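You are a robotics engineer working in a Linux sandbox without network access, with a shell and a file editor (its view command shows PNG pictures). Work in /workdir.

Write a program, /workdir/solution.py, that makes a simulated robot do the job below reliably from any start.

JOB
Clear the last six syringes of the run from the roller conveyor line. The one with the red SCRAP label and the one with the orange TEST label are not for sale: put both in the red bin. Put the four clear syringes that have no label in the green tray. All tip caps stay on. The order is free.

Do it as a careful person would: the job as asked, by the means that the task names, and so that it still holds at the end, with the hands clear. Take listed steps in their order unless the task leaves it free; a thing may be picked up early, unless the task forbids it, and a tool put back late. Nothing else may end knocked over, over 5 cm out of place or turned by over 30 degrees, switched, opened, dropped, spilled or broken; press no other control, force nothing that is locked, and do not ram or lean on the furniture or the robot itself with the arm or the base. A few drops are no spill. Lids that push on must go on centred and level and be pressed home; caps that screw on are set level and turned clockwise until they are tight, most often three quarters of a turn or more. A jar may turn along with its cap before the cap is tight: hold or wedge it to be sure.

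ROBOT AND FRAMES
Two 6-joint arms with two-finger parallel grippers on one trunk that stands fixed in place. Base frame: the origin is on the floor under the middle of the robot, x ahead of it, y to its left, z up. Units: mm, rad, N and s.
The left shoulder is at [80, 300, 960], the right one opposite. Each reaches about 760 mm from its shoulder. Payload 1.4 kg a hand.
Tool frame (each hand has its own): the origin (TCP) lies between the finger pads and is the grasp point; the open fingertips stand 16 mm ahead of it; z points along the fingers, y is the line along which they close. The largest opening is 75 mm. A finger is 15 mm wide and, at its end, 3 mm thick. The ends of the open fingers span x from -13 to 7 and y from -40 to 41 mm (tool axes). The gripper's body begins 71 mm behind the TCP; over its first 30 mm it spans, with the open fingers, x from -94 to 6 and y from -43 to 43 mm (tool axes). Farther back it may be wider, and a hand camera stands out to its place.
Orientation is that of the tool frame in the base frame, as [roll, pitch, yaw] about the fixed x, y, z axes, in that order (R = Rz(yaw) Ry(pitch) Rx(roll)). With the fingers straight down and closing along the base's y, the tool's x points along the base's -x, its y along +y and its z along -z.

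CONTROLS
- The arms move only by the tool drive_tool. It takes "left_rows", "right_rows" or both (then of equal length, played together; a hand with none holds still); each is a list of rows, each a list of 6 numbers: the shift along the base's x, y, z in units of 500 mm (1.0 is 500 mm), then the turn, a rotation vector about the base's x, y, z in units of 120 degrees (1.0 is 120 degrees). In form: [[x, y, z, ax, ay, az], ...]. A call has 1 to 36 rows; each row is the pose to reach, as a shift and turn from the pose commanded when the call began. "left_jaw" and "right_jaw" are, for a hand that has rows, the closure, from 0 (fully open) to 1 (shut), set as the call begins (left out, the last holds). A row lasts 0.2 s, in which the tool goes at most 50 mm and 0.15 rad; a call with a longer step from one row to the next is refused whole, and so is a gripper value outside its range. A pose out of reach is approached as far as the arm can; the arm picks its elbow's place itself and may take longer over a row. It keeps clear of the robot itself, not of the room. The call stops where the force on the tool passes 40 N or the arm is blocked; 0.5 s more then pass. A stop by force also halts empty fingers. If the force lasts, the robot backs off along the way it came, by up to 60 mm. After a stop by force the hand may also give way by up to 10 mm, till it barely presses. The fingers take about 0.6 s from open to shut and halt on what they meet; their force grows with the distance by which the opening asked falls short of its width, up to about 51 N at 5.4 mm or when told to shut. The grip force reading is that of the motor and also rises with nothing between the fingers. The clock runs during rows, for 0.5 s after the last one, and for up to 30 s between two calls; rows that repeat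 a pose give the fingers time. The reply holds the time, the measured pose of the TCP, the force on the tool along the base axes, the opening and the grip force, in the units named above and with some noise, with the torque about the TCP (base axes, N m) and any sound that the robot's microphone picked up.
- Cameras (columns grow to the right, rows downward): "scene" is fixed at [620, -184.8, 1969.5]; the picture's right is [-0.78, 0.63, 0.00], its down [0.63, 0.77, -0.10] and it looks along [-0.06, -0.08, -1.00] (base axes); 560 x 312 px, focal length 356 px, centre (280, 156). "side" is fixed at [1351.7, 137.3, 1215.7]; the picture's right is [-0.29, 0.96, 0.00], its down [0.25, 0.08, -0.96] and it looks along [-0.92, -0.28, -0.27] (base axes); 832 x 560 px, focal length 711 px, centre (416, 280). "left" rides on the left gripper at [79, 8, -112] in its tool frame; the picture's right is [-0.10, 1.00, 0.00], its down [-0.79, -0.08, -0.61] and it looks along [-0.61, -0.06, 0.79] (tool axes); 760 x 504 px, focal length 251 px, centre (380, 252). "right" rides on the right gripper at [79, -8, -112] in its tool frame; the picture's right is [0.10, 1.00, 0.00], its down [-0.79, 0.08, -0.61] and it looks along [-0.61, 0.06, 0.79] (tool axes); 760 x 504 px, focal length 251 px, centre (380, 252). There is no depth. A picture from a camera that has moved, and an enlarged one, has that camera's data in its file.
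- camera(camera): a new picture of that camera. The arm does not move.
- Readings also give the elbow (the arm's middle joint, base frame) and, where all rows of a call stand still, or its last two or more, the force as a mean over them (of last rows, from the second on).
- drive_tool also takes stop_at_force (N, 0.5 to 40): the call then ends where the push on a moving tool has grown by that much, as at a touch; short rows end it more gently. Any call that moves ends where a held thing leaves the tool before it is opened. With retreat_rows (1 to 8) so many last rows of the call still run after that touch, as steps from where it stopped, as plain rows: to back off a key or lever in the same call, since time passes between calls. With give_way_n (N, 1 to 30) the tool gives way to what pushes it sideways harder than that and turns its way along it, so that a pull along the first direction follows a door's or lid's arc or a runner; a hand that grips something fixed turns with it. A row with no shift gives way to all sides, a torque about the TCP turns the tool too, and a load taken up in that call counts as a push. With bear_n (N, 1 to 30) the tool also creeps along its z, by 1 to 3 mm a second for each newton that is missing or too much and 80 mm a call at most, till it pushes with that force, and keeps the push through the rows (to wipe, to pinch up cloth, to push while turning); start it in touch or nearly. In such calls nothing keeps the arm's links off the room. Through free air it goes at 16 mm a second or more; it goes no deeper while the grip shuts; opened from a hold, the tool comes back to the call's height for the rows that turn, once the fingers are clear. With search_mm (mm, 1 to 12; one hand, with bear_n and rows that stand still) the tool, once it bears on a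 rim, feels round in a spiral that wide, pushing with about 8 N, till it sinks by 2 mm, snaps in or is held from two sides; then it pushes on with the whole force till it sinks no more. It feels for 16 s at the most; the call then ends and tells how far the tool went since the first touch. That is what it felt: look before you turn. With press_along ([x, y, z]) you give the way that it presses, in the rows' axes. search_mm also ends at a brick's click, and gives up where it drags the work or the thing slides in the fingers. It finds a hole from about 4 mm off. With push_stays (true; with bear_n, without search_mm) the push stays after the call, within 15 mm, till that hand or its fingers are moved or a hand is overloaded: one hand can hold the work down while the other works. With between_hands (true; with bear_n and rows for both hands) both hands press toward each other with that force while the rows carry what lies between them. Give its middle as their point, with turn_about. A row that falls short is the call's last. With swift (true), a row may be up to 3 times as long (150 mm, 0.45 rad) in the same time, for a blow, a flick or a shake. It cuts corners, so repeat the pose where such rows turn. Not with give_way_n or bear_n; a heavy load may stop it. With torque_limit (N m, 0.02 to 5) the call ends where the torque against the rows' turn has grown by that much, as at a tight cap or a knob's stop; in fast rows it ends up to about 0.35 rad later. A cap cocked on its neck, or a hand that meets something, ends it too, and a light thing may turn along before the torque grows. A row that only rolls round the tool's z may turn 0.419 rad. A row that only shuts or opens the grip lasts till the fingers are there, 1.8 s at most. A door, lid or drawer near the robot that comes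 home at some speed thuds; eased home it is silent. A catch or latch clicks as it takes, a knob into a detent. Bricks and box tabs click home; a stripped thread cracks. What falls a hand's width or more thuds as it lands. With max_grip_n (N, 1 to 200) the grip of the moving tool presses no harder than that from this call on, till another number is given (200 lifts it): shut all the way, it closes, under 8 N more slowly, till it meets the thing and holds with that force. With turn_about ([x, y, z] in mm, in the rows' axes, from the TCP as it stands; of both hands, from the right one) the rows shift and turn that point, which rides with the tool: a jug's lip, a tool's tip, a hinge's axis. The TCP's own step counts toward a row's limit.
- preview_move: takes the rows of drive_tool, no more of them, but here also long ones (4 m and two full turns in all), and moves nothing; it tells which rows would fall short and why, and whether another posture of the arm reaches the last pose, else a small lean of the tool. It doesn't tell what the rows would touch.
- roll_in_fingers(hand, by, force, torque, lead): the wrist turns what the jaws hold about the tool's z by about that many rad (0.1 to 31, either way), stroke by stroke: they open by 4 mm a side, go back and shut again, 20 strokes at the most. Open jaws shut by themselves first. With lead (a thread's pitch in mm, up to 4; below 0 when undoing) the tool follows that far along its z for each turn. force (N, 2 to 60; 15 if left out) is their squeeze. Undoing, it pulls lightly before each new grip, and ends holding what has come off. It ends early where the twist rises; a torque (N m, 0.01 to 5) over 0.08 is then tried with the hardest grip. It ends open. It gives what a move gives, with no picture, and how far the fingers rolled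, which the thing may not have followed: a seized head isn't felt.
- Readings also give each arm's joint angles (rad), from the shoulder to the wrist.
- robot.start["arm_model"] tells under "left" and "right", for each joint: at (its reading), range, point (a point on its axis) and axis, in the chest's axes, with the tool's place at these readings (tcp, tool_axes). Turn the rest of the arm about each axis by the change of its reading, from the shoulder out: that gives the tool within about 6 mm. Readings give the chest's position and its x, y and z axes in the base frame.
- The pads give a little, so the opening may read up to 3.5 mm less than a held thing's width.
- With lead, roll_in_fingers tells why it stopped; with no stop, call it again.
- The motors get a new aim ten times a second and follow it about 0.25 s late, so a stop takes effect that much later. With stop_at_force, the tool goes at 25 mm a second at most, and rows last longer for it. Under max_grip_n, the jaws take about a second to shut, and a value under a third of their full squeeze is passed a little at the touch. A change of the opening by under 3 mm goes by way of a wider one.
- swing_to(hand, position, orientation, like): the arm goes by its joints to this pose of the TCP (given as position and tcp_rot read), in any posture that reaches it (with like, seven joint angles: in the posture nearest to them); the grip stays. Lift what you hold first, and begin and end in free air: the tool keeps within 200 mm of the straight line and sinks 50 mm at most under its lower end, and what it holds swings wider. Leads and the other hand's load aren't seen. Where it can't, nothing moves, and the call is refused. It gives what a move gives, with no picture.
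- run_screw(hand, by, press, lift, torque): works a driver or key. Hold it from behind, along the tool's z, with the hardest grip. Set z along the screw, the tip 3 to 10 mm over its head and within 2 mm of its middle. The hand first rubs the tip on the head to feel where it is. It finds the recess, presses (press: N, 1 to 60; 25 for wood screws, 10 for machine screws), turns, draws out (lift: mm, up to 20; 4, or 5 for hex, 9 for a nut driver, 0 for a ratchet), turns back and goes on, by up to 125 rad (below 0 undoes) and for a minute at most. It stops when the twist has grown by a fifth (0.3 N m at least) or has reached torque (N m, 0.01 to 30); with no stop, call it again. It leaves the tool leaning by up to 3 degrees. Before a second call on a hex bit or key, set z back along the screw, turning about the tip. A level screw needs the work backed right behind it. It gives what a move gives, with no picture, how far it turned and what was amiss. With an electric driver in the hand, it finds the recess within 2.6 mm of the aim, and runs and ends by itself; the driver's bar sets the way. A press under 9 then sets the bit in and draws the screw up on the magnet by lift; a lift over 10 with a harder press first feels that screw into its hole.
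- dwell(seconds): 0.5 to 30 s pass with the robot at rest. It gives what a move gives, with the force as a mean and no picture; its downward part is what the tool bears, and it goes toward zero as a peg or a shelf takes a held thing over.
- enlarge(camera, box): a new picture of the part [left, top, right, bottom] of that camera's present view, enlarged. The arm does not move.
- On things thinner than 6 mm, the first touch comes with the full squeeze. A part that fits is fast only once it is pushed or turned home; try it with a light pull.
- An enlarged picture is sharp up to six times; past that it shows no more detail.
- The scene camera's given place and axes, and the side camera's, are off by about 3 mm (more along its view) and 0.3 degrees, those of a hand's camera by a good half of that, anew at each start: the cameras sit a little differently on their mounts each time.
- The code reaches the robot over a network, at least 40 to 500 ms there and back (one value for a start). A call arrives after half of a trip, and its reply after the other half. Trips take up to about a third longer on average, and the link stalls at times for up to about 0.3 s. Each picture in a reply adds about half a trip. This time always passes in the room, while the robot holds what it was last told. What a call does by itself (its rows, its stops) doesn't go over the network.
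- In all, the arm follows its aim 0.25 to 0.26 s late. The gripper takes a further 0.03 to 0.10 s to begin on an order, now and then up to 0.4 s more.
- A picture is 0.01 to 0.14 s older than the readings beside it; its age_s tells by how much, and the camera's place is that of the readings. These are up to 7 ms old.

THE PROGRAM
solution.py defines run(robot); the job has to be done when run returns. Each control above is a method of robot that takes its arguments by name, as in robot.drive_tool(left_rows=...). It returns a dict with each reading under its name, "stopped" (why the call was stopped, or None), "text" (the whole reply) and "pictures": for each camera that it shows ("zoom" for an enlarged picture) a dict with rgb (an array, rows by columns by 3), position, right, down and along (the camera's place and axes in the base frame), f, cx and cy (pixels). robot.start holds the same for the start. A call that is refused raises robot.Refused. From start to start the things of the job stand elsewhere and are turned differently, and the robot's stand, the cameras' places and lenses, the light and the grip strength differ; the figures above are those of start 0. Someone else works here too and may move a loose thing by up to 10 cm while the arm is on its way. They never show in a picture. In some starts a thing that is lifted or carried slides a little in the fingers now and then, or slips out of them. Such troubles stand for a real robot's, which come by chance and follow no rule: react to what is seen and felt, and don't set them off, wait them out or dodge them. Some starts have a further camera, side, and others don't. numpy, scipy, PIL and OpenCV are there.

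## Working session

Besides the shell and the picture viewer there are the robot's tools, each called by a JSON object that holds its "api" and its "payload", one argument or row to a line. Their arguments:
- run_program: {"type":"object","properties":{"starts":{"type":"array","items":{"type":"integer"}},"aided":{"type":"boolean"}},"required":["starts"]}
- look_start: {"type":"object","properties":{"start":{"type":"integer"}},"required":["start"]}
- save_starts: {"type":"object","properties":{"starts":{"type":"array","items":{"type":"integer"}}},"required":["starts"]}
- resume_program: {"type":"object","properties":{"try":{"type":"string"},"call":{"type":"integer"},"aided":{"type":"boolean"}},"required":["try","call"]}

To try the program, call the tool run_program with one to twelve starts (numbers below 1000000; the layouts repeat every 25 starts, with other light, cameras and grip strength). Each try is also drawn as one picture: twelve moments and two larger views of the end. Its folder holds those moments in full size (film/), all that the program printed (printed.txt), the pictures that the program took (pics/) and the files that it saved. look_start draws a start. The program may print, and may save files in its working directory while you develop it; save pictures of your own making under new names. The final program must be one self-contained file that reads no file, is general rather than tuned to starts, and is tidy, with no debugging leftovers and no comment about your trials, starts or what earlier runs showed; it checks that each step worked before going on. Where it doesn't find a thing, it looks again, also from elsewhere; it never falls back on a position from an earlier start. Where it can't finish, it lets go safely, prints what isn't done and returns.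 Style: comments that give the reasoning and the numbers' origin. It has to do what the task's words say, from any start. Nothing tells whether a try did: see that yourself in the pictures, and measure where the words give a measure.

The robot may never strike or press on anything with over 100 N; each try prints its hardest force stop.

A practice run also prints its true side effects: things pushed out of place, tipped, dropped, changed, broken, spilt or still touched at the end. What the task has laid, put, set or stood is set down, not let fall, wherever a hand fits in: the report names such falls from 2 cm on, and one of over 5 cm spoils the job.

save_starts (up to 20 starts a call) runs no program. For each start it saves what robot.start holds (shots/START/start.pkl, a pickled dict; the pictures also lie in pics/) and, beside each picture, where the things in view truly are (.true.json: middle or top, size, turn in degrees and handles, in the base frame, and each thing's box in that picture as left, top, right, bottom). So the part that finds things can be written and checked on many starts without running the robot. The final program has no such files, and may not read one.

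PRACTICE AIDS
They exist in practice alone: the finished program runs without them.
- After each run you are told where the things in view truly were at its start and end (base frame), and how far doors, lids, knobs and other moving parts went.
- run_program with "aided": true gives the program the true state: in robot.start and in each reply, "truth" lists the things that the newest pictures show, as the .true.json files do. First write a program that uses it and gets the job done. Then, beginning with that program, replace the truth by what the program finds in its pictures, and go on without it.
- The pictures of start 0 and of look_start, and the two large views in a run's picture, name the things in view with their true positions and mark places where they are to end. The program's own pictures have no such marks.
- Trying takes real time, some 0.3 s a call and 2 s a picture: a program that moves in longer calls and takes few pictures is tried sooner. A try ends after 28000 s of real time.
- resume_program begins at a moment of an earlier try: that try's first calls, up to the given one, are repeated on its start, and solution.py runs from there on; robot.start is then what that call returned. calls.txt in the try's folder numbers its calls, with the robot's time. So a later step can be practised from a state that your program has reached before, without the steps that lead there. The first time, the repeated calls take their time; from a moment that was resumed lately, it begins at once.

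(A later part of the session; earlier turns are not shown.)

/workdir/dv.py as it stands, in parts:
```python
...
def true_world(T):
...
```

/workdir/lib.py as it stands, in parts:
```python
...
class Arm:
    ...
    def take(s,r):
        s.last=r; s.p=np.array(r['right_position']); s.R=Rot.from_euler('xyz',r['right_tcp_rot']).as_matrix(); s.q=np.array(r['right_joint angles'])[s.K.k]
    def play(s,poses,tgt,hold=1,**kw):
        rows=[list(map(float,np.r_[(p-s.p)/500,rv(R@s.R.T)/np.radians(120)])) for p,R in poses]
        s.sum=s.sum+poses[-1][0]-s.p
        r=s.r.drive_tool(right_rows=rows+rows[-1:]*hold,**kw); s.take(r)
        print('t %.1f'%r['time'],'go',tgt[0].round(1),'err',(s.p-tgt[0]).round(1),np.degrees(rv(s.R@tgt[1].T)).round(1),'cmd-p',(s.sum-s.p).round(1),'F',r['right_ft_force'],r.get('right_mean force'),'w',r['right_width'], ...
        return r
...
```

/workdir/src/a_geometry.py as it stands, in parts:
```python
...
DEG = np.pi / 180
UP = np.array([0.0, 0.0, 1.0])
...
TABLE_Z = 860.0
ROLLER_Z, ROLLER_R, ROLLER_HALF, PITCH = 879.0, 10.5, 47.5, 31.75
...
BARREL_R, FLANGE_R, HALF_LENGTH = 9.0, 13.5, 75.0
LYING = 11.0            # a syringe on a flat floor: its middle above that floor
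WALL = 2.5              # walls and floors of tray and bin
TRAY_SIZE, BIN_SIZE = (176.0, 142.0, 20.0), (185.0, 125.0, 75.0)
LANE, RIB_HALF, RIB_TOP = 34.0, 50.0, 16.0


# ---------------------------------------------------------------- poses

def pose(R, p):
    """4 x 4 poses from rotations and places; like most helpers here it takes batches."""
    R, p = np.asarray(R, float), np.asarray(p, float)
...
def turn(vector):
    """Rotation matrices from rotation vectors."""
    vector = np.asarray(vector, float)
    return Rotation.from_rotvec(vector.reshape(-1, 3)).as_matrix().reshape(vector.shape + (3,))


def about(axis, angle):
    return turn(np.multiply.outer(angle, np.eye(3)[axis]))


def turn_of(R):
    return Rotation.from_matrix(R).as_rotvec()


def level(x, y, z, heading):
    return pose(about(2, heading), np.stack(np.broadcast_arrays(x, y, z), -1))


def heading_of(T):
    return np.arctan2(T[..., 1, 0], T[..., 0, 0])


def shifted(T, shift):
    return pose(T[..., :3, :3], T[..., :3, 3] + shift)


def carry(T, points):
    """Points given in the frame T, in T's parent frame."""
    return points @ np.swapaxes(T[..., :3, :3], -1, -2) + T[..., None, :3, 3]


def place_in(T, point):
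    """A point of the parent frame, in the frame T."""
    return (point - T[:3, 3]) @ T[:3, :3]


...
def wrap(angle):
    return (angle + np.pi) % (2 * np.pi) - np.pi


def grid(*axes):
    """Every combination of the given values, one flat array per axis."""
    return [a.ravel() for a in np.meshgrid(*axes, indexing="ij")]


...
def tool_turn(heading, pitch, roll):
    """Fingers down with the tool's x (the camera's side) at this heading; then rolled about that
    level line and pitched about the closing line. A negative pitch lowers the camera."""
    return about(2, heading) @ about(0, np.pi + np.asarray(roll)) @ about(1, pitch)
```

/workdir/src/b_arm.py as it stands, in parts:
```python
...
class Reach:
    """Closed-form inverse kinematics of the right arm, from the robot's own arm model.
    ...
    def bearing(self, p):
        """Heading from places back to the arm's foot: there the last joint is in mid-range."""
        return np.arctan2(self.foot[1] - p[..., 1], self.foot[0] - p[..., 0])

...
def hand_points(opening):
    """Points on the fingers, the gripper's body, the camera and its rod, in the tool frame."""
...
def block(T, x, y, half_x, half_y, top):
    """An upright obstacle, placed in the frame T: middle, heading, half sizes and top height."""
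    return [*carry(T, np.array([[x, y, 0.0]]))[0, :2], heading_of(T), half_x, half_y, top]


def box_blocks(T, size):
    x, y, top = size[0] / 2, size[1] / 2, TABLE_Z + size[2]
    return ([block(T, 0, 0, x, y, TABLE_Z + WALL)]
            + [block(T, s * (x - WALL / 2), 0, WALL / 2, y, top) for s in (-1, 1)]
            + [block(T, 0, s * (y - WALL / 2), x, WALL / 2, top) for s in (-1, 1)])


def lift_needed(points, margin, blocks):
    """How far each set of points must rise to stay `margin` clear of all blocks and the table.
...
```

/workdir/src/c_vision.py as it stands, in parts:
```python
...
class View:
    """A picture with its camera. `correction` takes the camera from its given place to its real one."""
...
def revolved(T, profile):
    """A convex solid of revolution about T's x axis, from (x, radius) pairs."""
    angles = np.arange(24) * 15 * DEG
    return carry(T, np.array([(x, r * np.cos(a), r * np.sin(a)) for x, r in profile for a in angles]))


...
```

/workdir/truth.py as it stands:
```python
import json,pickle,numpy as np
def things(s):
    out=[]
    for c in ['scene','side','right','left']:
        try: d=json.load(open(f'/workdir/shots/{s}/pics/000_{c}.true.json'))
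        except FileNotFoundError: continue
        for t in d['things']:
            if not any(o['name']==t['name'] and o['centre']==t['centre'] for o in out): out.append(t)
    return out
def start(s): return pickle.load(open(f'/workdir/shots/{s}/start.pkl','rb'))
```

```bash
cd /workdir; cat runs/006_start14/printed.txt | cut -c1-200 | head -70; cat t_reach.py
```

```text
---- -30 0 20
ik [-0.56  0.39  1.46  0.99  2.01  0.95] 0.0
t 4.4 go [ 394.  -554.2  956.9] err [-0.7 -0.7  1.3] [-0.  -0.2  0. ] cmd-p [ 0.7  0.7 -1.3] F [-4.2, 1.5, -0.6] None w 33.6 0.0 None
t 5.6 go [ 394.  -554.2  921.9] err [ 1.  -0.8  5.2] [-0.3 -0.6  0.1] cmd-p [-0.3  1.5 -6.6] F [-0.3, -1.3, 2.2] None w 33.6 0.1 None
t 6.6 go [ 394.  -554.2  921.9] err [-0.3  0.1 -3.2] [0.2 0.5 0.1] cmd-p [-0.   1.4 -3.4] F [-1.9, 0.0, -0.5] None w 33.6 0.0 None
t 7.8 go [ 394.  -554.2  915.7] err [-0.2  0.1  0.5] [ 0.1  0.1 -0.3] cmd-p [ 0.2  1.3 -3.9] F [-0.4, -1.7, 1.3] [1.32, -1.24, 1.87] w 33.6 0.0 None
t 9.0 go [ 394.  -554.2  913.2] err [0.3 0.1 0.1] [ 0.1  0.  -0.1] cmd-p [-0.1  1.2 -4. ] F [1.3, -0.8, 1.2] [1.32, -1.48, 2.33] w 33.6 0.1 None
t 10.2 go [ 394.  -554.2  910.3] err [ 0.1 -0.   0.5] [ 0.  -0.1 -0.1] cmd-p [-0.2  1.2 -4.5] F [-0.6, -0.2, 1.3] [0.98, -0.42, 1.76] w 33.6 0.2 None
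t 11.4 go [ 394.  -554.2  907.8] err [0.4 0.1 1.6] [-0.1 -0.2 -0.1] cmd-p [-0.6  1.1 -6.1] F [-0.2, 0.1, 0.7] [-0.4, -0.34, 1.81] w 33.6 0.1 None
t 12.6 go [ 394.  -554.2  906.4] err [0.2 0.1 1.5] [-0.1 -0.2 -0.1] cmd-p [-0.8  1.  -7.6] F [1.8, -0.3, 3.8] [1.52, -0.65, 4.26] w 33.6 0.2 None
t 13.8 go [ 394.  -554.2  904.9] err [0.2 0.1 2.9] [-0.1 -0.2 -0.1] cmd-p [ -1.    0.9 -10.5] F [1.2, -0.9, 6.5] [2.12, -0.99, 6.0] w 33.6 0.2 None
t 15.0 go [ 394.  -554.2  904.8] err [ 0.  -0.2  2.8] [-0.1 -0.1  0.2] cmd-p [ -1.    1.1 -13.3] F [1.4, -0.3, 6.2] [1.13, 0.3, 6.45] w 33.6 0.0 None
jaw 1 [ 392.4 -556.2  906.6] F [-1.0, 1.3, 5.2] [-0.74, 0.62, 4.83] w 17.1 16.3 None
t 20.6 go [ 392.4 -556.2  951.6] err [ -1.3   2.7 -17.9] [0.6 1.6 0.3] cmd-p [1.9 0.2 5.6] F [-1.0, 0.2, -1.5] None w 17.1 15.8 None
([392.0, -565.0, 916.0], 1.0, 89)
t 22.6 go [ 394.  -554.2  909.9] err [ 2.  -0.1  5.2] [ 0.2 -0.6 -0. ] cmd-p [-0.1  0.3  0.3] F [6.6, -2.9, 1.4] None w 17.1 15.9 None
jaw 0.6 [ 396.2 -553.8  914.6] F [-0.1, 0.9, 0.8] [-0.29, 0.35, 0.04] w 29.8 0.2 None
t 26.4 go [ 394.  -554.2  966.9] err [ 0.1  0.5 -7. ] [ 0.7  0.2 -0.1] cmd-p [-0.4 -0.7  7.8] F [1.3, 0.5, -1.7] None w 29.8 0.0 None
---- 0 0 20
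ik [-0.84  0.52  1.26  1.36  1.57  0.73] 0.0
t 28.2 go [ 331. -556.  956.] err [-0.7 -0.3 10.3] [-1.2 -0.6 -0.6] cmd-p [ 0.3 -0.4 -2.5] F [-2.9, 5.3, -1.0] None w 34.0 0.1 None
t 29.6 go [ 331. -556.  921.] err [ 0.7 -1.6  3.3] [-0.4 -0.2  0.1] cmd-p [-0.4  1.2 -5.8] F [-1.1, 2.1, 1.6] None w 34.0 0.0 None
t 30.6 go [ 331. -556.  921.] err [-0.1 -0.1 -0.8] [0.3 0.1 0. ] cmd-p [-0.3  1.3 -5. ] F [-0.6, 0.1, 1.6] None w 34.0 0.1 None
t 31.8 go [ 331.  -556.   917.2] err [-0.8  0.1 -1. ] [0.3 0.1 0. ] cmd-p [ 0.5  1.2 -4. ] F [0.3, 0.2, 0.8] [0.21, 0.15, 1.43] w 34.0 0.1 None
t 33.0 go [ 331.  -556.   913.2] err [ 0.7  0.  -0.6] [ 0.  -0.1  0.1] cmd-p [-0.2  1.2 -3.4] F [1.2, -1.5, 1.0] [0.7, -1.35, 1.3] w 34.0 0.0 None
t 34.1 go [ 331.  -556.   909.6] err [ 0.2  0.1 -0.1] [ 0.  -0.1  0.1] cmd-p [-0.4  1.1 -3.3] F [0.4, -1.1, 0.3] [0.97, -1.16, 1.49] w 34.0 0.0 None
t 35.3 go [ 331.  -556.   906.5] err [-0.6  0.7 -0.4] [ 0.1 -0.1  0.1] cmd-p [ 0.2  0.4 -2.9] F [0.9, -0.4, 1.0] [1.27, -1.32, 1.58] w 34.0 0.1 None
t 36.5 go [ 331.  -556.   903.1] err [-0.2  0.4  2.8] [-0.1 -0.  -0.2] cmd-p [ 0.4  0.  -5.7] F [0.5, -0.6, 2.8] [0.39, -1.08, 3.59] w 34.0 0.1 None
t 37.7 go [ 331.  -556.   902.9] err [-0.3  0.4  2.8] [-0.1 -0.  -0.2] cmd-p [ 0.7 -0.4 -8.5] F [-1.3, -0.8, 3.3] [-0.94, 1.1, 3.2] w 34.0 0.1 None
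t 38.9 go [ 331.  -556.   902.7] err [-0.4  0.2  2.8] [ 0.  -0.1  0. ] cmd-p [  1.1  -0.6 -11.3] F [-1.2, 1.2, 4.8] [-1.45, 1.31, 4.48] w 34.0 0.2 None
jaw 1 [ 329.3 -556.4  904.6] F [-3.0, 3.4, 2.7] [-1.53, 0.93, 3.77] w 17.1 15.9 None
t 44.6 go [ 329.3 -556.4  949.6] err [  0.9   0.1 -12.8] [0.5 0.5 0.1] cmd-p [ 1.5 -0.1  2.4] F [-1.7, 2.5, -0.6] None w 17.1 16.7 None
([332.0, -567.0, 922.0], 2.0, 88)
t 46.5 go [ 331. -556.  909.] err [ 0.4 -1.1  3.1] [-0.1 -0.1  0.1] cmd-p [ 1.1  1.  -0.7] F [0.7, -1.1, 0.7] None w 17.1 15.6 None
jaw 0.6 [ 331.6 -556.8  912.3] F [1.4, 0.8, -0.3] [-0.31, 0.33, 0.36] w 30.0 0.1 None
t 49.5 go [ 331. -556.  966.] err [ 0.   1.1 -7.4] [0.8 0.4 0.1] cmd-p [ 0.9 -0.4  6.5] F [-0.3, -0.4, -2.8] None w 30.0 0.1 None
---- -40 0 50
ik [-0.67 -0.15  2.13  0.68  2.1   0.77] 0.0
t 51.7 go [ 267.  -536.3  956.1] err [ 1.1 -1.2  6.2] [-0.2 -0.6  0.2] cmd-p [-0.2  0.8  0.3] F [2.7, -3.2, 1.0] None w 34.1 0.1 None
t 53.1 go [ 267.  -536.3  921.1] err [0.3 0.1 4.4] [-0.7 -0.5  0.4] cmd-p [-0.5  0.7 -4.1] F [-1.4, -0.5, 0.5] None w 34.1 0.0 None
t 54.1 go [ 267.  -536.3  921.1] err [-0.4  0.3 -2. ] [-0.1  0.4 -0.1] cmd-p [-0.1  0.4 -2.1] F [-1.4, -0.6, 0.2] None w 34.1 0.1 None
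t 55.3 go [ 267.  -536.3  916.1] err [ 0.3 -1.   1.9] [-0.2 -0.1 -0.2] cmd-p [-0.4  1.4 -4. ] F [-0.4, 1.0, 1.2] [-0.24, 0.83, 1.59] w 34.1 0.1 None
t 56.5 go [ 267.  -536.3  915. ] err [-0.8  0.1  0.3] [-0.1 -0.  -0.1] cmd-p [ 0.4  1.3 -4.3] F [1.4, 0.4, 2.2] [-0.06, -0.02, 2.19] w 34.1 0.0 None
t 57.6 go [ 267.  -536.3  912.3] err [ 0.3  0.  -0.5] [-0.1  0.1 -0. ] cmd-p [ 0.1  1.3 -3.8] F [0.3, -0.5, 1.6] [-0.22, 0.15, 1.89] w 34.1 0.0 None
t 58.9 go [ 267.  -536.3  908.8] err [ 0.4 -0.1  0.1] [ 0.   0.1 -0.1] cmd-p [-0.3  1.4 -3.9] F [-0.2, -0.8, 2.3] [-0.32, -0.1, 2.44] w 34.1 0.0 None
t 60.0 go [ 267.  -536.3  905.9] err [ 0.4 -0.1  2.2] [-0.1  0.1 -0. ] cmd-p [-0.7  1.5 -6.1] F [-0.1, 0.5, 4.1] [-0.03, 0.1, 4.95] w 34.2 0.5 None
t 61.2 go [ 267.  -536.3  905.1] err [ 0.1 -0.4  2.8] [-0.1  0.1 -0. ] cmd-p [-0.8  1.8 -8.9] F [1.1, 0.7, 7.3] [0.72, 1.27, 7.74] w 34.2 0.0 None
t 62.4 go [ 267.  -536.3  904.9] err [-0.3 -0.9  2.9] [-0.1  0.2  0.3] cmd-p [ -0.5   2.7 -11.8] F [2.0, 1.8, 8.3] [1.64, 1.82, 9.09] w 34.2 0.0 None
jaw 1 [ 264.8 -538.   906.7] F [-0.3, 2.0, 6.5] [-0.53, 1.53, 6.88] w 16.7 53.8 None
t 67.0 go [ 264.8 -538.   951.7] err [ -0.9   5.5 -15.7] [1.5 0.8 0.3] cmd-p [ 2.3 -2.   5. ] F [-0.4, -0.4, -3.1] None w 16.7 53.8 None
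([266.0, -561.0, 917.0], -1.0, 88)
t 68.9 go [ 267.  -536.3  909.1] err [ 2.  -1.6  8.1] [-0.  -1.1 -0.1] cmd-p [ 0.3 -0.4 -3.1] F [1.2, 1.6, 2.8] None w 16.7 54.3 None
jaw 0.6 [ 269.2 -538.2  916.2] F [1.5, 0.6, 2.4] [1.57, -0.12, 1.58] w 29.7 0.1 None
t 71.9 go [ 267.  -536.3  966.1] err [-1.1  0.8 -6.6] [ 0.6  0.4 -0. ] cmd-p [ 1.2 -0.9  4.6] F [1.1, -0.8, -0.1] None w 29.7 0.1 None
---- -30 -20 20
ik [-0.55  0.32  1.63  0.63  1.85  1.04] 0.0
t 73.9 go [ 452.2 -550.2  955.8] err [-4.3 -1.1  5.2] [-0.7  0.7 -0.4] cmd-p [ 5.5  0.2 -0.6] F [-4.8, 2.2, -1.0] None w 33.5 0.0 None
t 75.3 go [ 452.2 -550.2  920.8] err [ 5.1 -1.2  5.2] [-0.1 -1.1  0.2] cmd-p [ 0.5  1.4 -5.8] F [0.1, -0.1, 2.1] None w 33.5 0.2 None
t 76.3 go [ 452.2 -550.2  920.8] err [ 0.1  1.5 -2.2] [ 0.4 -0.2 -0. ] cmd-p [ 0.4 -0.1 -3.5] F [0.6, -0.8, 1.2] None w 33.5 0.1 None
t 77.5 go [ 452.2 -550.2  915.6] err [ 1.2 -0.   1.9] [-0.1 -0.3 -0. ] cmd-p [-0.8 -0.1 -5.4] F [0.4, -0.2, 2.0] [0.82, -0.54, 2.1] w 33.5 0.2 None
t 78.7 go [ 452.2 -550.2  914.5] err [-0.1 -0.2  0.1] [-0.1 -0.2 -0. ] cmd-p [-0.6  0.1 -5.5] F [-0.1, 1.1, 2.3] [0.43, -0.15, 2.09] w 33.5 0.1 None
t 79.9 go [ 452.2 -550.2  911.6] err [ 0.2 -0.   0.9] [-0.1 -0.2 -0. ] cmd-p [-0.8  0.1 -6.4] F [1.1, 0.2, 1.7] [0.77, -0.58, 2.35] w 33.5 0.0 None
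t 81.0 go [ 452.2 -550.2  909.5] err [ 0.1 -0.5  2.4] [-0.  -0.1 -0.2] cmd-p [-0.9  0.6 -8.8] F [-3.1, 0.8, 3.0] [-2.1, 1.31, 2.81] w 33.5 0.1 None
t 82.2 go [ 452.2 -550.2  908.9] err [ 0.4 -0.2  2.9] [-0.  -0.2 -0. ] cmd-p [ -1.2   0.8 -11.7] F [-0.4, -0.1, 3.9] [-0.72, 0.0, 4.66] w 33.5 0.2 None
t 83.4 go [ 452.2 -550.2  908.8] err [0.5 0.1 2.9] [-0.1 -0.1 -0.1] cmd-p [ -1.7   0.7 -14.6] F [-3.8, 2.1, 5.0] [-3.4, 1.86, 4.63] w 33.5 0.0 None
t 84.6 go [ 452.2 -550.2  908.7] err [ 0.3 -0.3  2.8] [-0.2  0.   0.2] cmd-p [ -2.    1.1 -17.4] F [-1.7, 1.3, 7.3] [-2.09, 1.59, 7.57] w 33.5 0.1 None
jaw 1 [ 453.1 -552.2  906.4] F [-6.4, 3.7, 2.6] [-2.56, 1.32, 3.58] w 17.2 16.4 None
t 90.3 go [ 453.1 -552.2  951.4] err [ -5.    4.7 -21.6] [1.2 2.3 0.2] cmd-p [ 2.4 -1.9  9.3] F [-3.0, 1.9, -4.1] None w 17.2 16.7 None
([453.0, -559.0, 914.0], 174.0, 86)
t 92.1 go [ 452.2 -550.2  908.8] err [1.8 0.1 6.5] [-0.1 -0.6  0.1] cmd-p [ 0.7 -2.   2.8] F [4.8, -3.8, -0.4] None w 17.2 16.8 None
exec(open('src/a_geometry.py').read()+open('src/b_arm.py').read())
from truth import *; from kin import Kin
st=start(1); r=Reach(st); K=Kin(st); rng=np.random.default_rng(0)
E=[]
for i in range(1000):
    q=rng.uniform([-1.3,-.3,.5,-.5,.6,-2],[.7,1.3,2.3,1.5,2.5,2]); p,R,_,_=K.fk(q)
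    qq,sl=r.joints(pose(R,p)); e=np.abs(qq-q).max()
    if e>0.02: print(q.round(2),qq.round(2),p.round())
    else: E.append(e)
print(len(E),max(E))
```

```bash
cd /workdir; cat > src/d_motion.py <<'EOF'


# ---------------------------------------------------------------- moving the arm

class Trouble(Exception):
    """Something is not as planned, and the cell has to be looked at again."""


class Arm:
    """The right arm. Its methods take real poses. The readings are off from those by a shift and
    by a twist; the twist comes from sagging joints and so swings round with the first joint."""

    def __init__(self, robot):
        self.robot, self.reach = robot, Reach(robot.start)
        self.shift, self.twist, self.mount = np.zeros(3), np.eye(3), np.eye(4)
        self.note(robot.start)
        self.aim = self.reading

    def note(self, reply):
        self.reading = pose(Rotation.from_euler("xyz", reply["right_tcp_rot"]).as_matrix(), reply["right_position"])
        self.width = reply["right_width"]

    def twist_at(self, T):
        swing = about(2, self.reach.bearing(T[..., :3, 3]))
        return swing @ self.twist @ np.swapaxes(swing, -1, -2)

    @property
    def pose(self):
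        return pose(self.twist_at(self.reading) @ self.reading[:3, :3], self.reading[:3, 3] + self.shift)

    def is_at(self, T):
        """Take T, as found in a picture, for the tool's real pose."""
        swing = about(2, self.reach.bearing(self.reading[:3, 3]))
        self.twist = swing.T @ T[:3, :3] @ self.reading[:3, :3].T @ swing
        self.shift = T[:3, 3] - self.reading[:3, 3]

    def as_read(self, T):
        return pose(np.swapaxes(self.twist_at(T), -1, -2) @ T[..., :3, :3], T[..., :3, 3] - self.shift)

    def view(self, picture):
        """A picture that the hand's camera took at the present pose."""
        return View(picture, self.pose @ self.mount @ np.linalg.inv(self.reading))

    def play(self, aims, step=25.0, **options):
        """Command these poses in turn, in rows of at most `step` mm and 0.1 rad."""
        path = [self.aim]
        for aim in aims:
            start = path[-1]
            shift, spin = aim[:3, 3] - start[:3, 3], turn_of(aim[:3, :3] @ start[:3, :3].T)
            n = int(max(np.linalg.norm(shift) / step, np.linalg.norm(spin) / 0.1)) + 1
            path += [pose(turn(spin * k / n) @ start[:3, :3], start[:3, 3] + shift * k / n) for k in range(1, n + 1)]
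        for first in range(1, len(path), 20):
            part = np.array(path[first:first + 20])
            rows = np.c_[(part[:, :3, 3] - self.aim[:3, 3]) / 500,
                         turn_of(part[:, :3, :3] @ self.aim[:3, :3].T) / (120 * DEG)]
            reply = self.robot.drive_tool(right_rows=rows.tolist(), **options)
            self.note(reply)
            # A call that ends early leaves the command where the tool has got to.
            self.aim = self.reading if reply["stopped"] else part[-1]
            if reply["stopped"]:
                raise Trouble(f"the move was stopped: {reply['stopped']}")

    def grip(self, opening, force=GRIP_FORCE):
        self.play([self.aim] * 5, right_jaw=float(np.clip(1 - opening / 75, 0, 1)), max_grip_n=force)

    def go(self, T, **options):
        """Straight to a pose; friction leaves the tool up to some 7 mm short."""
        self.play([self.as_read(T)], **options)

    def creep(self, T):
        """Straight to a pose, with the command kept as far ahead of the tool as it is now. While
        the joints go on turning the same way their friction stays the same, so the second such
        step in one direction ends within about 1.5 mm."""
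        goal = self.as_read(T)
        aim = pose(goal[:3, :3] @ self.reading[:3, :3].T @ self.aim[:3, :3],
                   goal[:3, 3] + self.aim[:3, 3] - self.reading[:3, 3])
        self.play([aim, aim], step=10.0)

    def angles(self, T):
        """The tool's heading (from the bearing of the arm's foot), pitch and roll: see tool_turn."""
        heading, roll, pitch = Rotation.from_matrix(T[:3, :3] @ about(0, np.pi)).as_euler("ZXY")
        return np.array([wrap(heading - self.reach.bearing(T[:3, 3])), -pitch, roll])

    def travel(self, goal, blocks, load=np.zeros((0, 3)), **options):
        """To a pose by way of free air, as low as the blocks allow for the hand and for its load
        (points in the tool frame). The tool leans outward where it could not reach otherwise."""
        start, a, b = self.pose, self.angles(self.pose), self.angles(goal)
        n = int(max(np.linalg.norm(goal[:3, 3] - start[:3, 3]) / 20, np.abs(b - a).max() / 0.08)) + 2
        places, (heading, pitch, roll) = np.linspace(start[:3, 3], goal[:3, 3], n), np.linspace(a, b, n).T
        path = pose(tool_turn(heading + self.reach.bearing(places), pitch, roll), places)
        points = np.concatenate([hand_points(self.width), load])
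        for _ in range(2):
            read = self.reach.leaned(self.as_read(path), SLACK)
            leaned = pose(self.twist_at(path) @ read[:, :3, :3], path[:, :3, 3])
            lift = np.maximum(lift_needed(carry(leaned, points), TRAVEL_GAP, blocks), 0)
            # Rise early and sink late, at no more than 15 mm a row.
            apart = abs(np.subtract.outer(np.arange(n), np.arange(n)))
            path[:, 2, 3] += (lift - 15 * np.maximum(apart - 1, 0)).max(1)
        self.play(self.reach.leaned(self.as_read(path), SLACK), **options)
EOF
python - <<'EOF'
import re
p='/workdir/src/a_geometry.py'; s=open(p).read()
s=s.replace("LANE, RIB_HALF, RIB_TOP = 34.0, 50.0, 16.0\n","""LANE, RIB_HALF, RIB_TOP = 34.0, 50.0, 16.0
LINE_HALF, LINE_TOP = 118.0, 890.0      # the conveyor's side covers

GRIP_FORCE = 30.0       # N
SLACK = 12.0            # mm of reach to keep in hand, for the arm's sag and for corrections
TRAVEL_GAP = 20.0       # mm between the travelling hand and anything else
""")
open(p,'w').write(s)
EOF
cat > src/e_plan.py <<'EOF'


# ---------------------------------------------------------------- choosing grasps and releases

PINCH_OPENING = 34.0    # the fingertips then come down on the crowns of the two rollers
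LET_GO_OPENING = 27.0   # 4.5 mm a side off the barrel
HOVER = 45.0            # mm over a grasp, from where the hand's camera checks it
LOAD = np.concatenate([revolved(np.eye(4), [(x, r)])[::3] for x, r in
                       [(-75, 12), (-67, FLANGE_R)] + [(x, BARREL_R) for x in (-50, -30, -10, 10, 30)]
                       + [(x, 4) for x in (45, 60, 75)]])


@dataclass(eq=False)
class Syringe:
    pose: np.ndarray    # at mid-length, x toward the cap
    labelled: bool

    @property
    def box(self):
        return BIN if self.labelled else TRAY

    def blocks(self):
        z = self.pose[2, 3]
        return [block(self.pose, -70, 0, 5, FLANGE_R, z + FLANGE_R), block(self.pose, -14, 0, 52, BARREL_R, z + BARREL_R),
                block(self.pose, 56, 0, 19, 4, z + 4)]


class Cell:
    """What is known of the conveyor, the boxes and the syringes that lie about."""

    def __init__(self):
        self.line, self.boxes, self.syringes = None, {}, []

    def blocks(self, without=None):
        # The rollers themselves are left out: the fingertips are meant to touch them.
        found = [block(self.line, side * (LINE_HALF + 55) / 2, 0, (LINE_HALF - 55) / 2, 900, LINE_TOP) for side in (-1, 1)]
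        found.append(block(self.line, 0, 0, LINE_HALF, 900, ROLLER_Z - 4))
        found += [block(self.boxes[TRAY], 0, y, RIB_HALF, WALL / 2, TABLE_Z + RIB_TOP) for y in (-LANE, 0, LANE)]
        found += [wall for box, T in self.boxes.items() for wall in box_blocks(T, box.size)]
        return found + [part for s in self.syringes if s is not without for part in s.blocks()]

    def inside(self, syringe, box):
        place = place_in(self.boxes[box], syringe.pose[:3, 3])
        return bool(np.all(abs(place[:2]) < np.array(box.size[:2]) / 2))

    def spots(self, box, foot):
        """Poses in which a syringe may be laid into a box, and what each costs. The side away from
        the arm's foot is filled first, so that the leaning hand need not reach over the others."""
        T = self.boxes[box]
        if box is TRAY:
            x, y, heading = grid([0], np.array([-1.5, -0.5, 0.5, 1.5]) * LANE, [0, np.pi])
        else:
            x, y, heading, flip = grid([-6, 0, 6], np.arange(-39, 40, 13), np.arange(-30, 31, 7.5) * DEG, [0, np.pi])
            heading = heading + flip
        spots = level(x, y, WALL + LYING, heading)
        room = np.array(box.size[:2]) / 2 - WALL - abs(carry(spots, LOAD)[..., :2]).max(1)
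        spots, room = T @ spots[room.min(1) > 3], room[room.min(1) > 3]
        cost = -0.03 * np.linalg.norm(spots[:, :3, 3] - foot, axis=1)
        for other in self.syringes:
            cost += 30 * (np.linalg.norm(spots[:, :2, 3] - other.pose[:2, 3], axis=1) < 0.6 * LANE)
        if box is BIN:
            cost += 0.5 * np.maximum(11 - room, 0).sum(1) + 10 * abs(np.sin(heading_of(spots) - heading_of(T)))
        return spots, cost - cost.min()


def pinches(facing, along, pitch, depth):
    """Tool poses in the frame of a syringe, with the fingertips' lowest corner `depth` mm below
    its axis and `along` mm from its middle."""
    R = tool_turn(facing, pitch, 0)
    corner = TIP + np.multiply.outer(-np.sign(pitch), [FINGER_FRONT[-1], 0, 0])
    return pose(R, np.stack(np.broadcast_arrays(along, 0, -depth), -1) - np.einsum("nij,nj->ni", R, corner))


def rolled(syringes, holds, rolls):
    """Tool poses for every syringe pose, hold and roll about the syringe's axis, in that order."""
    return syringes[:, None, None] @ pose(about(0, rolls), np.zeros(3)) @ holds[:, None]


def reach_cost(arm, tools, rise):
    """Zero for poses that are well within reach, also `rise` mm higher; infinite out of reach."""
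    slack = np.minimum(*(arm.reach.slack(arm.as_read(shifted(tools, up * UP))) for up in (0, rise)))
    return np.where(slack > 3, 0.5 * np.maximum(SLACK + 6 - slack, 0), np.inf)


def clearance(tools, opening, blocks):
    """How far tool poses must rise for the hand to be clear. The tool's turn is known to a few
    degrees, so the margin grows with the distance from the fingertips."""
    points = hand_points(opening)
    return lift_needed(carry(tools, points), 2 + 0.06 * np.linalg.norm(points - TIP, axis=1), blocks)


def releases(arm, cell, box, holds):
    """For each hold, the best way to lay its syringe into the box: cost, tool pose and spot.
    The cost is mostly the height in mm from which the syringe has to be let go."""
    spots, spot_cost = cell.spots(box, arm.reach.foot)
    rolls = np.arange(-48, 49, 6) * DEG
    tools = rolled(spots, holds, rolls)
    cost = reach_cost(arm, tools, box.size[2] + TRAVEL_GAP) + spot_cost[:, None, None] + 6 * rolls ** 2
    middle = cell.boxes[box][:2, 3]
    blocks = [b for b in cell.blocks() if np.hypot(*(b[:2] - middle)) < 300 + max(b[3:5])]
    lift = np.zeros(cost.shape) + lift_needed(carry(spots, LOAD), 2.0, blocks)[:, None, None]
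    near = cost < cost.min((0, 2), keepdims=True) + 60
    lift[near] = np.maximum(lift[near], clearance(tools[near], LET_GO_OPENING, blocks))
    cost = np.where(near, cost + lift + 2 * np.maximum(lift - 14, 0), np.inf)
    choices = []
    for hold in range(len(holds)):
        spot, roll = np.unravel_index(cost[:, hold].argmin(), cost[:, hold].shape)
        choices.append((cost[spot, hold, roll], shifted(tools[spot, hold, roll], lift[spot, hold, roll] * UP), spots[spot]))
    return choices


def choose_grasp(arm, cell, syringe):
    """The tool pose for picking a syringe up. The pitch stays in the hold and decides how the
    hand can lean in the box, so grasp and release are chosen together. Roll costs much: with
    it the lower finger meets its roller before the pads are past the barrel's widest part."""
    facing, along, pitch = grid([0, np.pi], [-30, -15, 0, 12, 22], np.arange(-45, 21, 7.5) * DEG)
    holds, rolls = pinches(facing, along, pitch, 1.5), np.arange(-40, 41, 2.5) * DEG
    tools = rolled(syringe.pose[None], holds, rolls)[0]
    cost = reach_cost(arm, tools, 10) + 1.0 * abs(rolls) / DEG
    cost += (0.004 * (along + 10) ** 2 + 8 * (pitch + 15 * DEG) ** 2)[:, None]
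    able = np.isfinite(cost)
    cost[able] += 10 * np.maximum(clearance(tools[able], PINCH_OPENING, cell.blocks(syringe)), 0)
    best = np.argsort(cost.min(1))[:20]
    best = best[np.isfinite(cost.min(1)[best])]
    if not len(best):
        raise Trouble("a syringe lies out of reach")
    total = cost.min(1)[best] + [min(choice[0], 500) for choice in releases(arm, cell, syringe.box, holds[best])]
    hold = best[total.argmin()]
    return tools[hold, cost[hold].argmin()]
EOF
sed -i 's/\[a-c\]_/[a-e]_/' dv.py
cat > t_plan.py <<'EOF'
from dv import *
class R: pass
for s in map(int,sys.argv[1:] or range(25)):
    r=R(); r.start=TR.start(s); arm=Arm(r); W=true_world(TR.things(s)); c=Cell(); c.line=W['line']; c.boxes={TRAY:W['tray'],BIN:W['bin']}
    c.syringes=[Syringe(S,n!='syringe') for S,n in W['syr']]; out=[]; t=time.time()
    for y in sorted(c.syringes,key=lambda y:-y.pose[0,3]):
        try: T=choose_grasp(arm,c,y)
        except Trouble: out.append('UNREACH'); continue
        H=np.linalg.inv(y.pose)@T; a=arm.angles(T); c.syringes.remove(y)
        H0=pose(about(0,-a[2]*np.sign(H[0,0])),np.zeros(3))@H
        cost,TT,sp=releases(arm,c,y.box,H0[None])[0]; b=arm.angles(TT)
        drop=(TT@np.linalg.inv(H0))[2,3]-sp[2,3]
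        out.append('%s p%3.0f r%3.0f a%3.0f>r%3.0f d%2.0f'%('B' if y.labelled else 'T',a[1]/DEG,a[2]/DEG,(H@[0,0,16,1])[0],b[2]/DEG,drop)+('!' if not np.isfinite(cost) else ''))
        y.pose=sp; c.syringes.append(y)
    print('%2d'%s,' | '.join(out),'%.0fs'%(time.time()-t))
EOF
python t_plan.py
```

```text
 0 T p-45 r-33 a 18>r  0 d 7 | B p-45 r-15 a 18>r  6 d 4 | T p-45 r -0 a 18>r  6 d 9 | T p-45 r -0 a 18>r -6 d10 | T p-45 r -0 a 18>r 12 d10 | B p-45 r -0 a -4>r-18 d 4 1s
 1 T p-37 r -0 a-20>r 24 d13 | B p-37 r -0 a -5>r-24 d 4 | T p -0 r -0 a-15>r-36 d14 | T p -0 r -0 a-15>r-36 d14 | T p-15 r -0 a-21>r-12 d14 | B p-37 r -0 a -5>r 18 d 4 1s
 2 T p-30 r -0 a-20>r  0 d 7 | B p-30 r -0 a-20>r-12 d 4 | T p-30 r -0 a-20>r  0 d 7 | T p-30 r -0 a-20>r  6 d 9 | T p-22 r -0 a -6>r -6 d 9 | B p-37 r -0 a-20>r  6 d 4 1s
 3 T p-37 r -0 a-20>r  0 d 7 | B p-37 r -0 a -5>r -6 d 4 | T p-37 r -0 a-20>r  0 d 7 | T p-37 r -0 a-20>r  6 d 9 | T p-30 r -0 a -5>r -6 d 9 | B p-37 r -0 a -5>r  6 d 4 1s
 4 T p-37 r -0 a-20>r  0 d 7 | B p-45 r -0 a -4>r-30 d 6 | T p-30 r -0 a -5>r  0 d 7 | T p-37 r -0 a-20>r -6 d 9 | T p-30 r -0 a -5>r  6 d 9 | B p-37 r -0 a -5>r-36 d21 0s
 5 T p-37 r -0 a-20>r  0 d 7 | B p-37 r -0 a -5>r-24 d 4 | T p-30 r -0 a -5>r  0 d 7 | T p-30 r -0 a -5>r -6 d 9 | T p-30 r -0 a -5>r  6 d 9 | B p-37 r -0 a -5>r 18 d 4 1s
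 6 T p-22 r -0 a-21>r -6 d 9 | B p-30 r -0 a -5>r-12 d 4 | T p-15 r -0 a-21>r-12 d10 | T p-22 r -0 a-21>r-18 d12 | T p-15 r -0 a-21>r  0 d11 | B p-37 r -0 a-20>r  6 d 4 1s
 7 T p-30 r -0 a-20>r  0 d 7 | B p-30 r -0 a-20>r-12 d 4 | T p-30 r -0 a-20>r  0 d 7 | T p-30 r -0 a-20>r  6 d 9 | T p-22 r -0 a -6>r -6 d 9 | B p-30 r -0 a -5>r  0 d 4 1s
 8 T p-37 r -0 a-20>r  0 d 7 | B p-37 r -0 a -5>r-24 d 4 | T p-30 r -0 a -5>r  0 d 7 | T p-37 r -0 a-20>r  6 d 9 | T p-30 r -0 a -5>r -6 d 9 | B p-37 r -0 a -5>r 18 d 4 1s
 9 T p-45 r -0 a-19>r  0 d 7 | B p-30 r -0 a-20>r 30 d 4 | T p-30 r -0 a -5>r  0 d 7 | T p-37 r -0 a-20>r -6 d 9 | T p-30 r -0 a -5>r  6 d 9 | B p -8 r -0 a-21>r-24 d15 1s
10 T p-37 r -0 a -5>r-18 d12 | B p-37 r -0 a -5>r-12 d 4 | T p-15 r -0 a-21>r 24 d13 | T p -0 r -0 a-15>r-36 d14 | T p-15 r -0 a-21>r 12 d14 | B p-37 r -0 a -5>r 12 d 4 1s
11 T p-30 r -0 a-20>r  0 d 7 | B p-15 r -0 a-21>r-18 d 4 | T p-22 r -0 a -6>r  0 d 7 | T p-30 r -0 a-20>r  6 d 9 | T p-22 r -0 a -6>r -6 d 9 | B p-15 r -0 a-21>r-12 d 4 2s
12 T p-37 r -0 a-20>r  0 d 7 | B p-37 r -0 a -5>r-24 d 4 | T p-37 r -0 a-20>r  0 d 7 | T p-37 r -0 a-20>r -6 d 9 | T p-37 r -0 a-20>r  6 d 9 | B p-37 r -0 a -5>r 18 d 4 1s
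13 T p-45 r-33 a 18>r  0 d 7 | B p-45 r-20 a -4>r 24 d 5 | T p-45 r -0 a 18>r  6 d 9 | T p-45 r -0 a -4>r -6 d 9 | T p-45 r -0 a  8>r 18 d12 | B p-30 r  0 a-35>r-18 d18 1s
14 T p-37 r -0 a-20>r  0 d 7 | B p-37 r -0 a -5>r 24 d 4 | T p-30 r -0 a-20>r  0 d 7 | T p-30 r -0 a -5>r  6 d 9 | T p-30 r -0 a-20>r -6 d 9 | B p -0 r -0 a-15>r-24 d20 1s
15 T p-30 r -0 a-20>r  0 d 7 | B p-30 r -0 a-20>r-12 d 4 | T p-22 r -0 a -6>r -0 d 7 | T p-30 r -0 a-20>r  6 d 9 | T p-22 r -0 a -6>r -6 d 9 | B p-30 r -0 a -5>r  6 d 4 1s
16 T p-30 r -0 a-20>r  0 d 7 | B p-30 r -0 a-20>r -6 d 4 | T p-30 r -0 a-20>r  0 d 7 | T p-30 r -0 a-20>r  6 d 9 | T p-22 r -0 a -6>r -6 d 9 | B p-30 r -0 a-20>r  0 d 4 1s
17 T p-37 r -0 a-20>r  0 d 7 | B p-37 r -0 a -5>r-24 d 4 | T p-37 r -0 a -5>r  0 d 7 | T p-37 r -0 a-20>r -6 d 9 | T p-37 r -0 a -5>r  6 d 9 | B p-37 r -0 a -5>r 18 d 4 1s
18 T p-37 r -0 a-20>r  0 d 7 | B p-37 r -0 a -5>r-24 d 4 | T p-30 r -0 a -5>r  0 d 7 | T p-30 r -0 a -5>r -6 d 9 | T p-30 r -0 a -5>r  6 d 9 | B p-37 r -0 a -5>r 18 d 4 1s
19 T p-37 r -0 a-20>r  0 d 7 | B p-37 r -0 a -5>r -6 d 4 | T p-37 r -0 a-20>r  0 d 7 | T p-37 r -0 a-20>r  6 d 9 | T p-37 r -0 a-20>r -6 d 9 | B p-37 r -0 a -5>r  6 d 4 1s
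20 T p-37 r -0 a -5>r-18 d12 | B p-37 r -0 a -5>r-24 d 4 | T p-15 r -0 a-21>r 24 d13 | T p -0 r -0 a-15>r-36 d14 | T p-15 r -0 a-21>r 12 d14 | B p-37 r -0 a -5>r 18 d 4 1s
21 T p-37 r -0 a-20>r  0 d 7 | B p-45 r -0 a -4>r -6 d 4 | T p-30 r -0 a -5>r  0 d 7 | T p-30 r -0 a -5>r -6 d 9 | T p-37 r -0 a-20>r  6 d 9 | B p-37 r -0 a -5>r-30 d 4 0s
22 T p 15 r -0 a -6>r  6 d 9 | B p-22 r -0 a-21>r 30 d 4 | T p -8 r -0 a-21>r 18 d12 | T p -8 r -0 a-21>r 24 d13 | T p-30 r -0 a -5>r  0 d11 | B p -8 r -0 a-21>r-24 d15 1s
23 T p-45 r -8 a -4>r -6 d13 | B p-45 r -0 a -4>r 36 d15 | T p-30 r -0 a -5>r-18 d12 | T p -0 r -0 a-15>r 36 d14 | T p -0 r -0 a-15>r 36 d14 | B p -8 r -0 a-21>r-36 d32 1s
24 T p-37 r -0 a-20>r  0 d 7 | B p-37 r -0 a -5>r -6 d 4 | T p-37 r -0 a-20>r  0 d 7 | T p-37 r -0 a-20>r  6 d 9 | T p-37 r -0 a-20>r -6 d 9 | B p-37 r -0 a -5>r-24 d 4 1s
```

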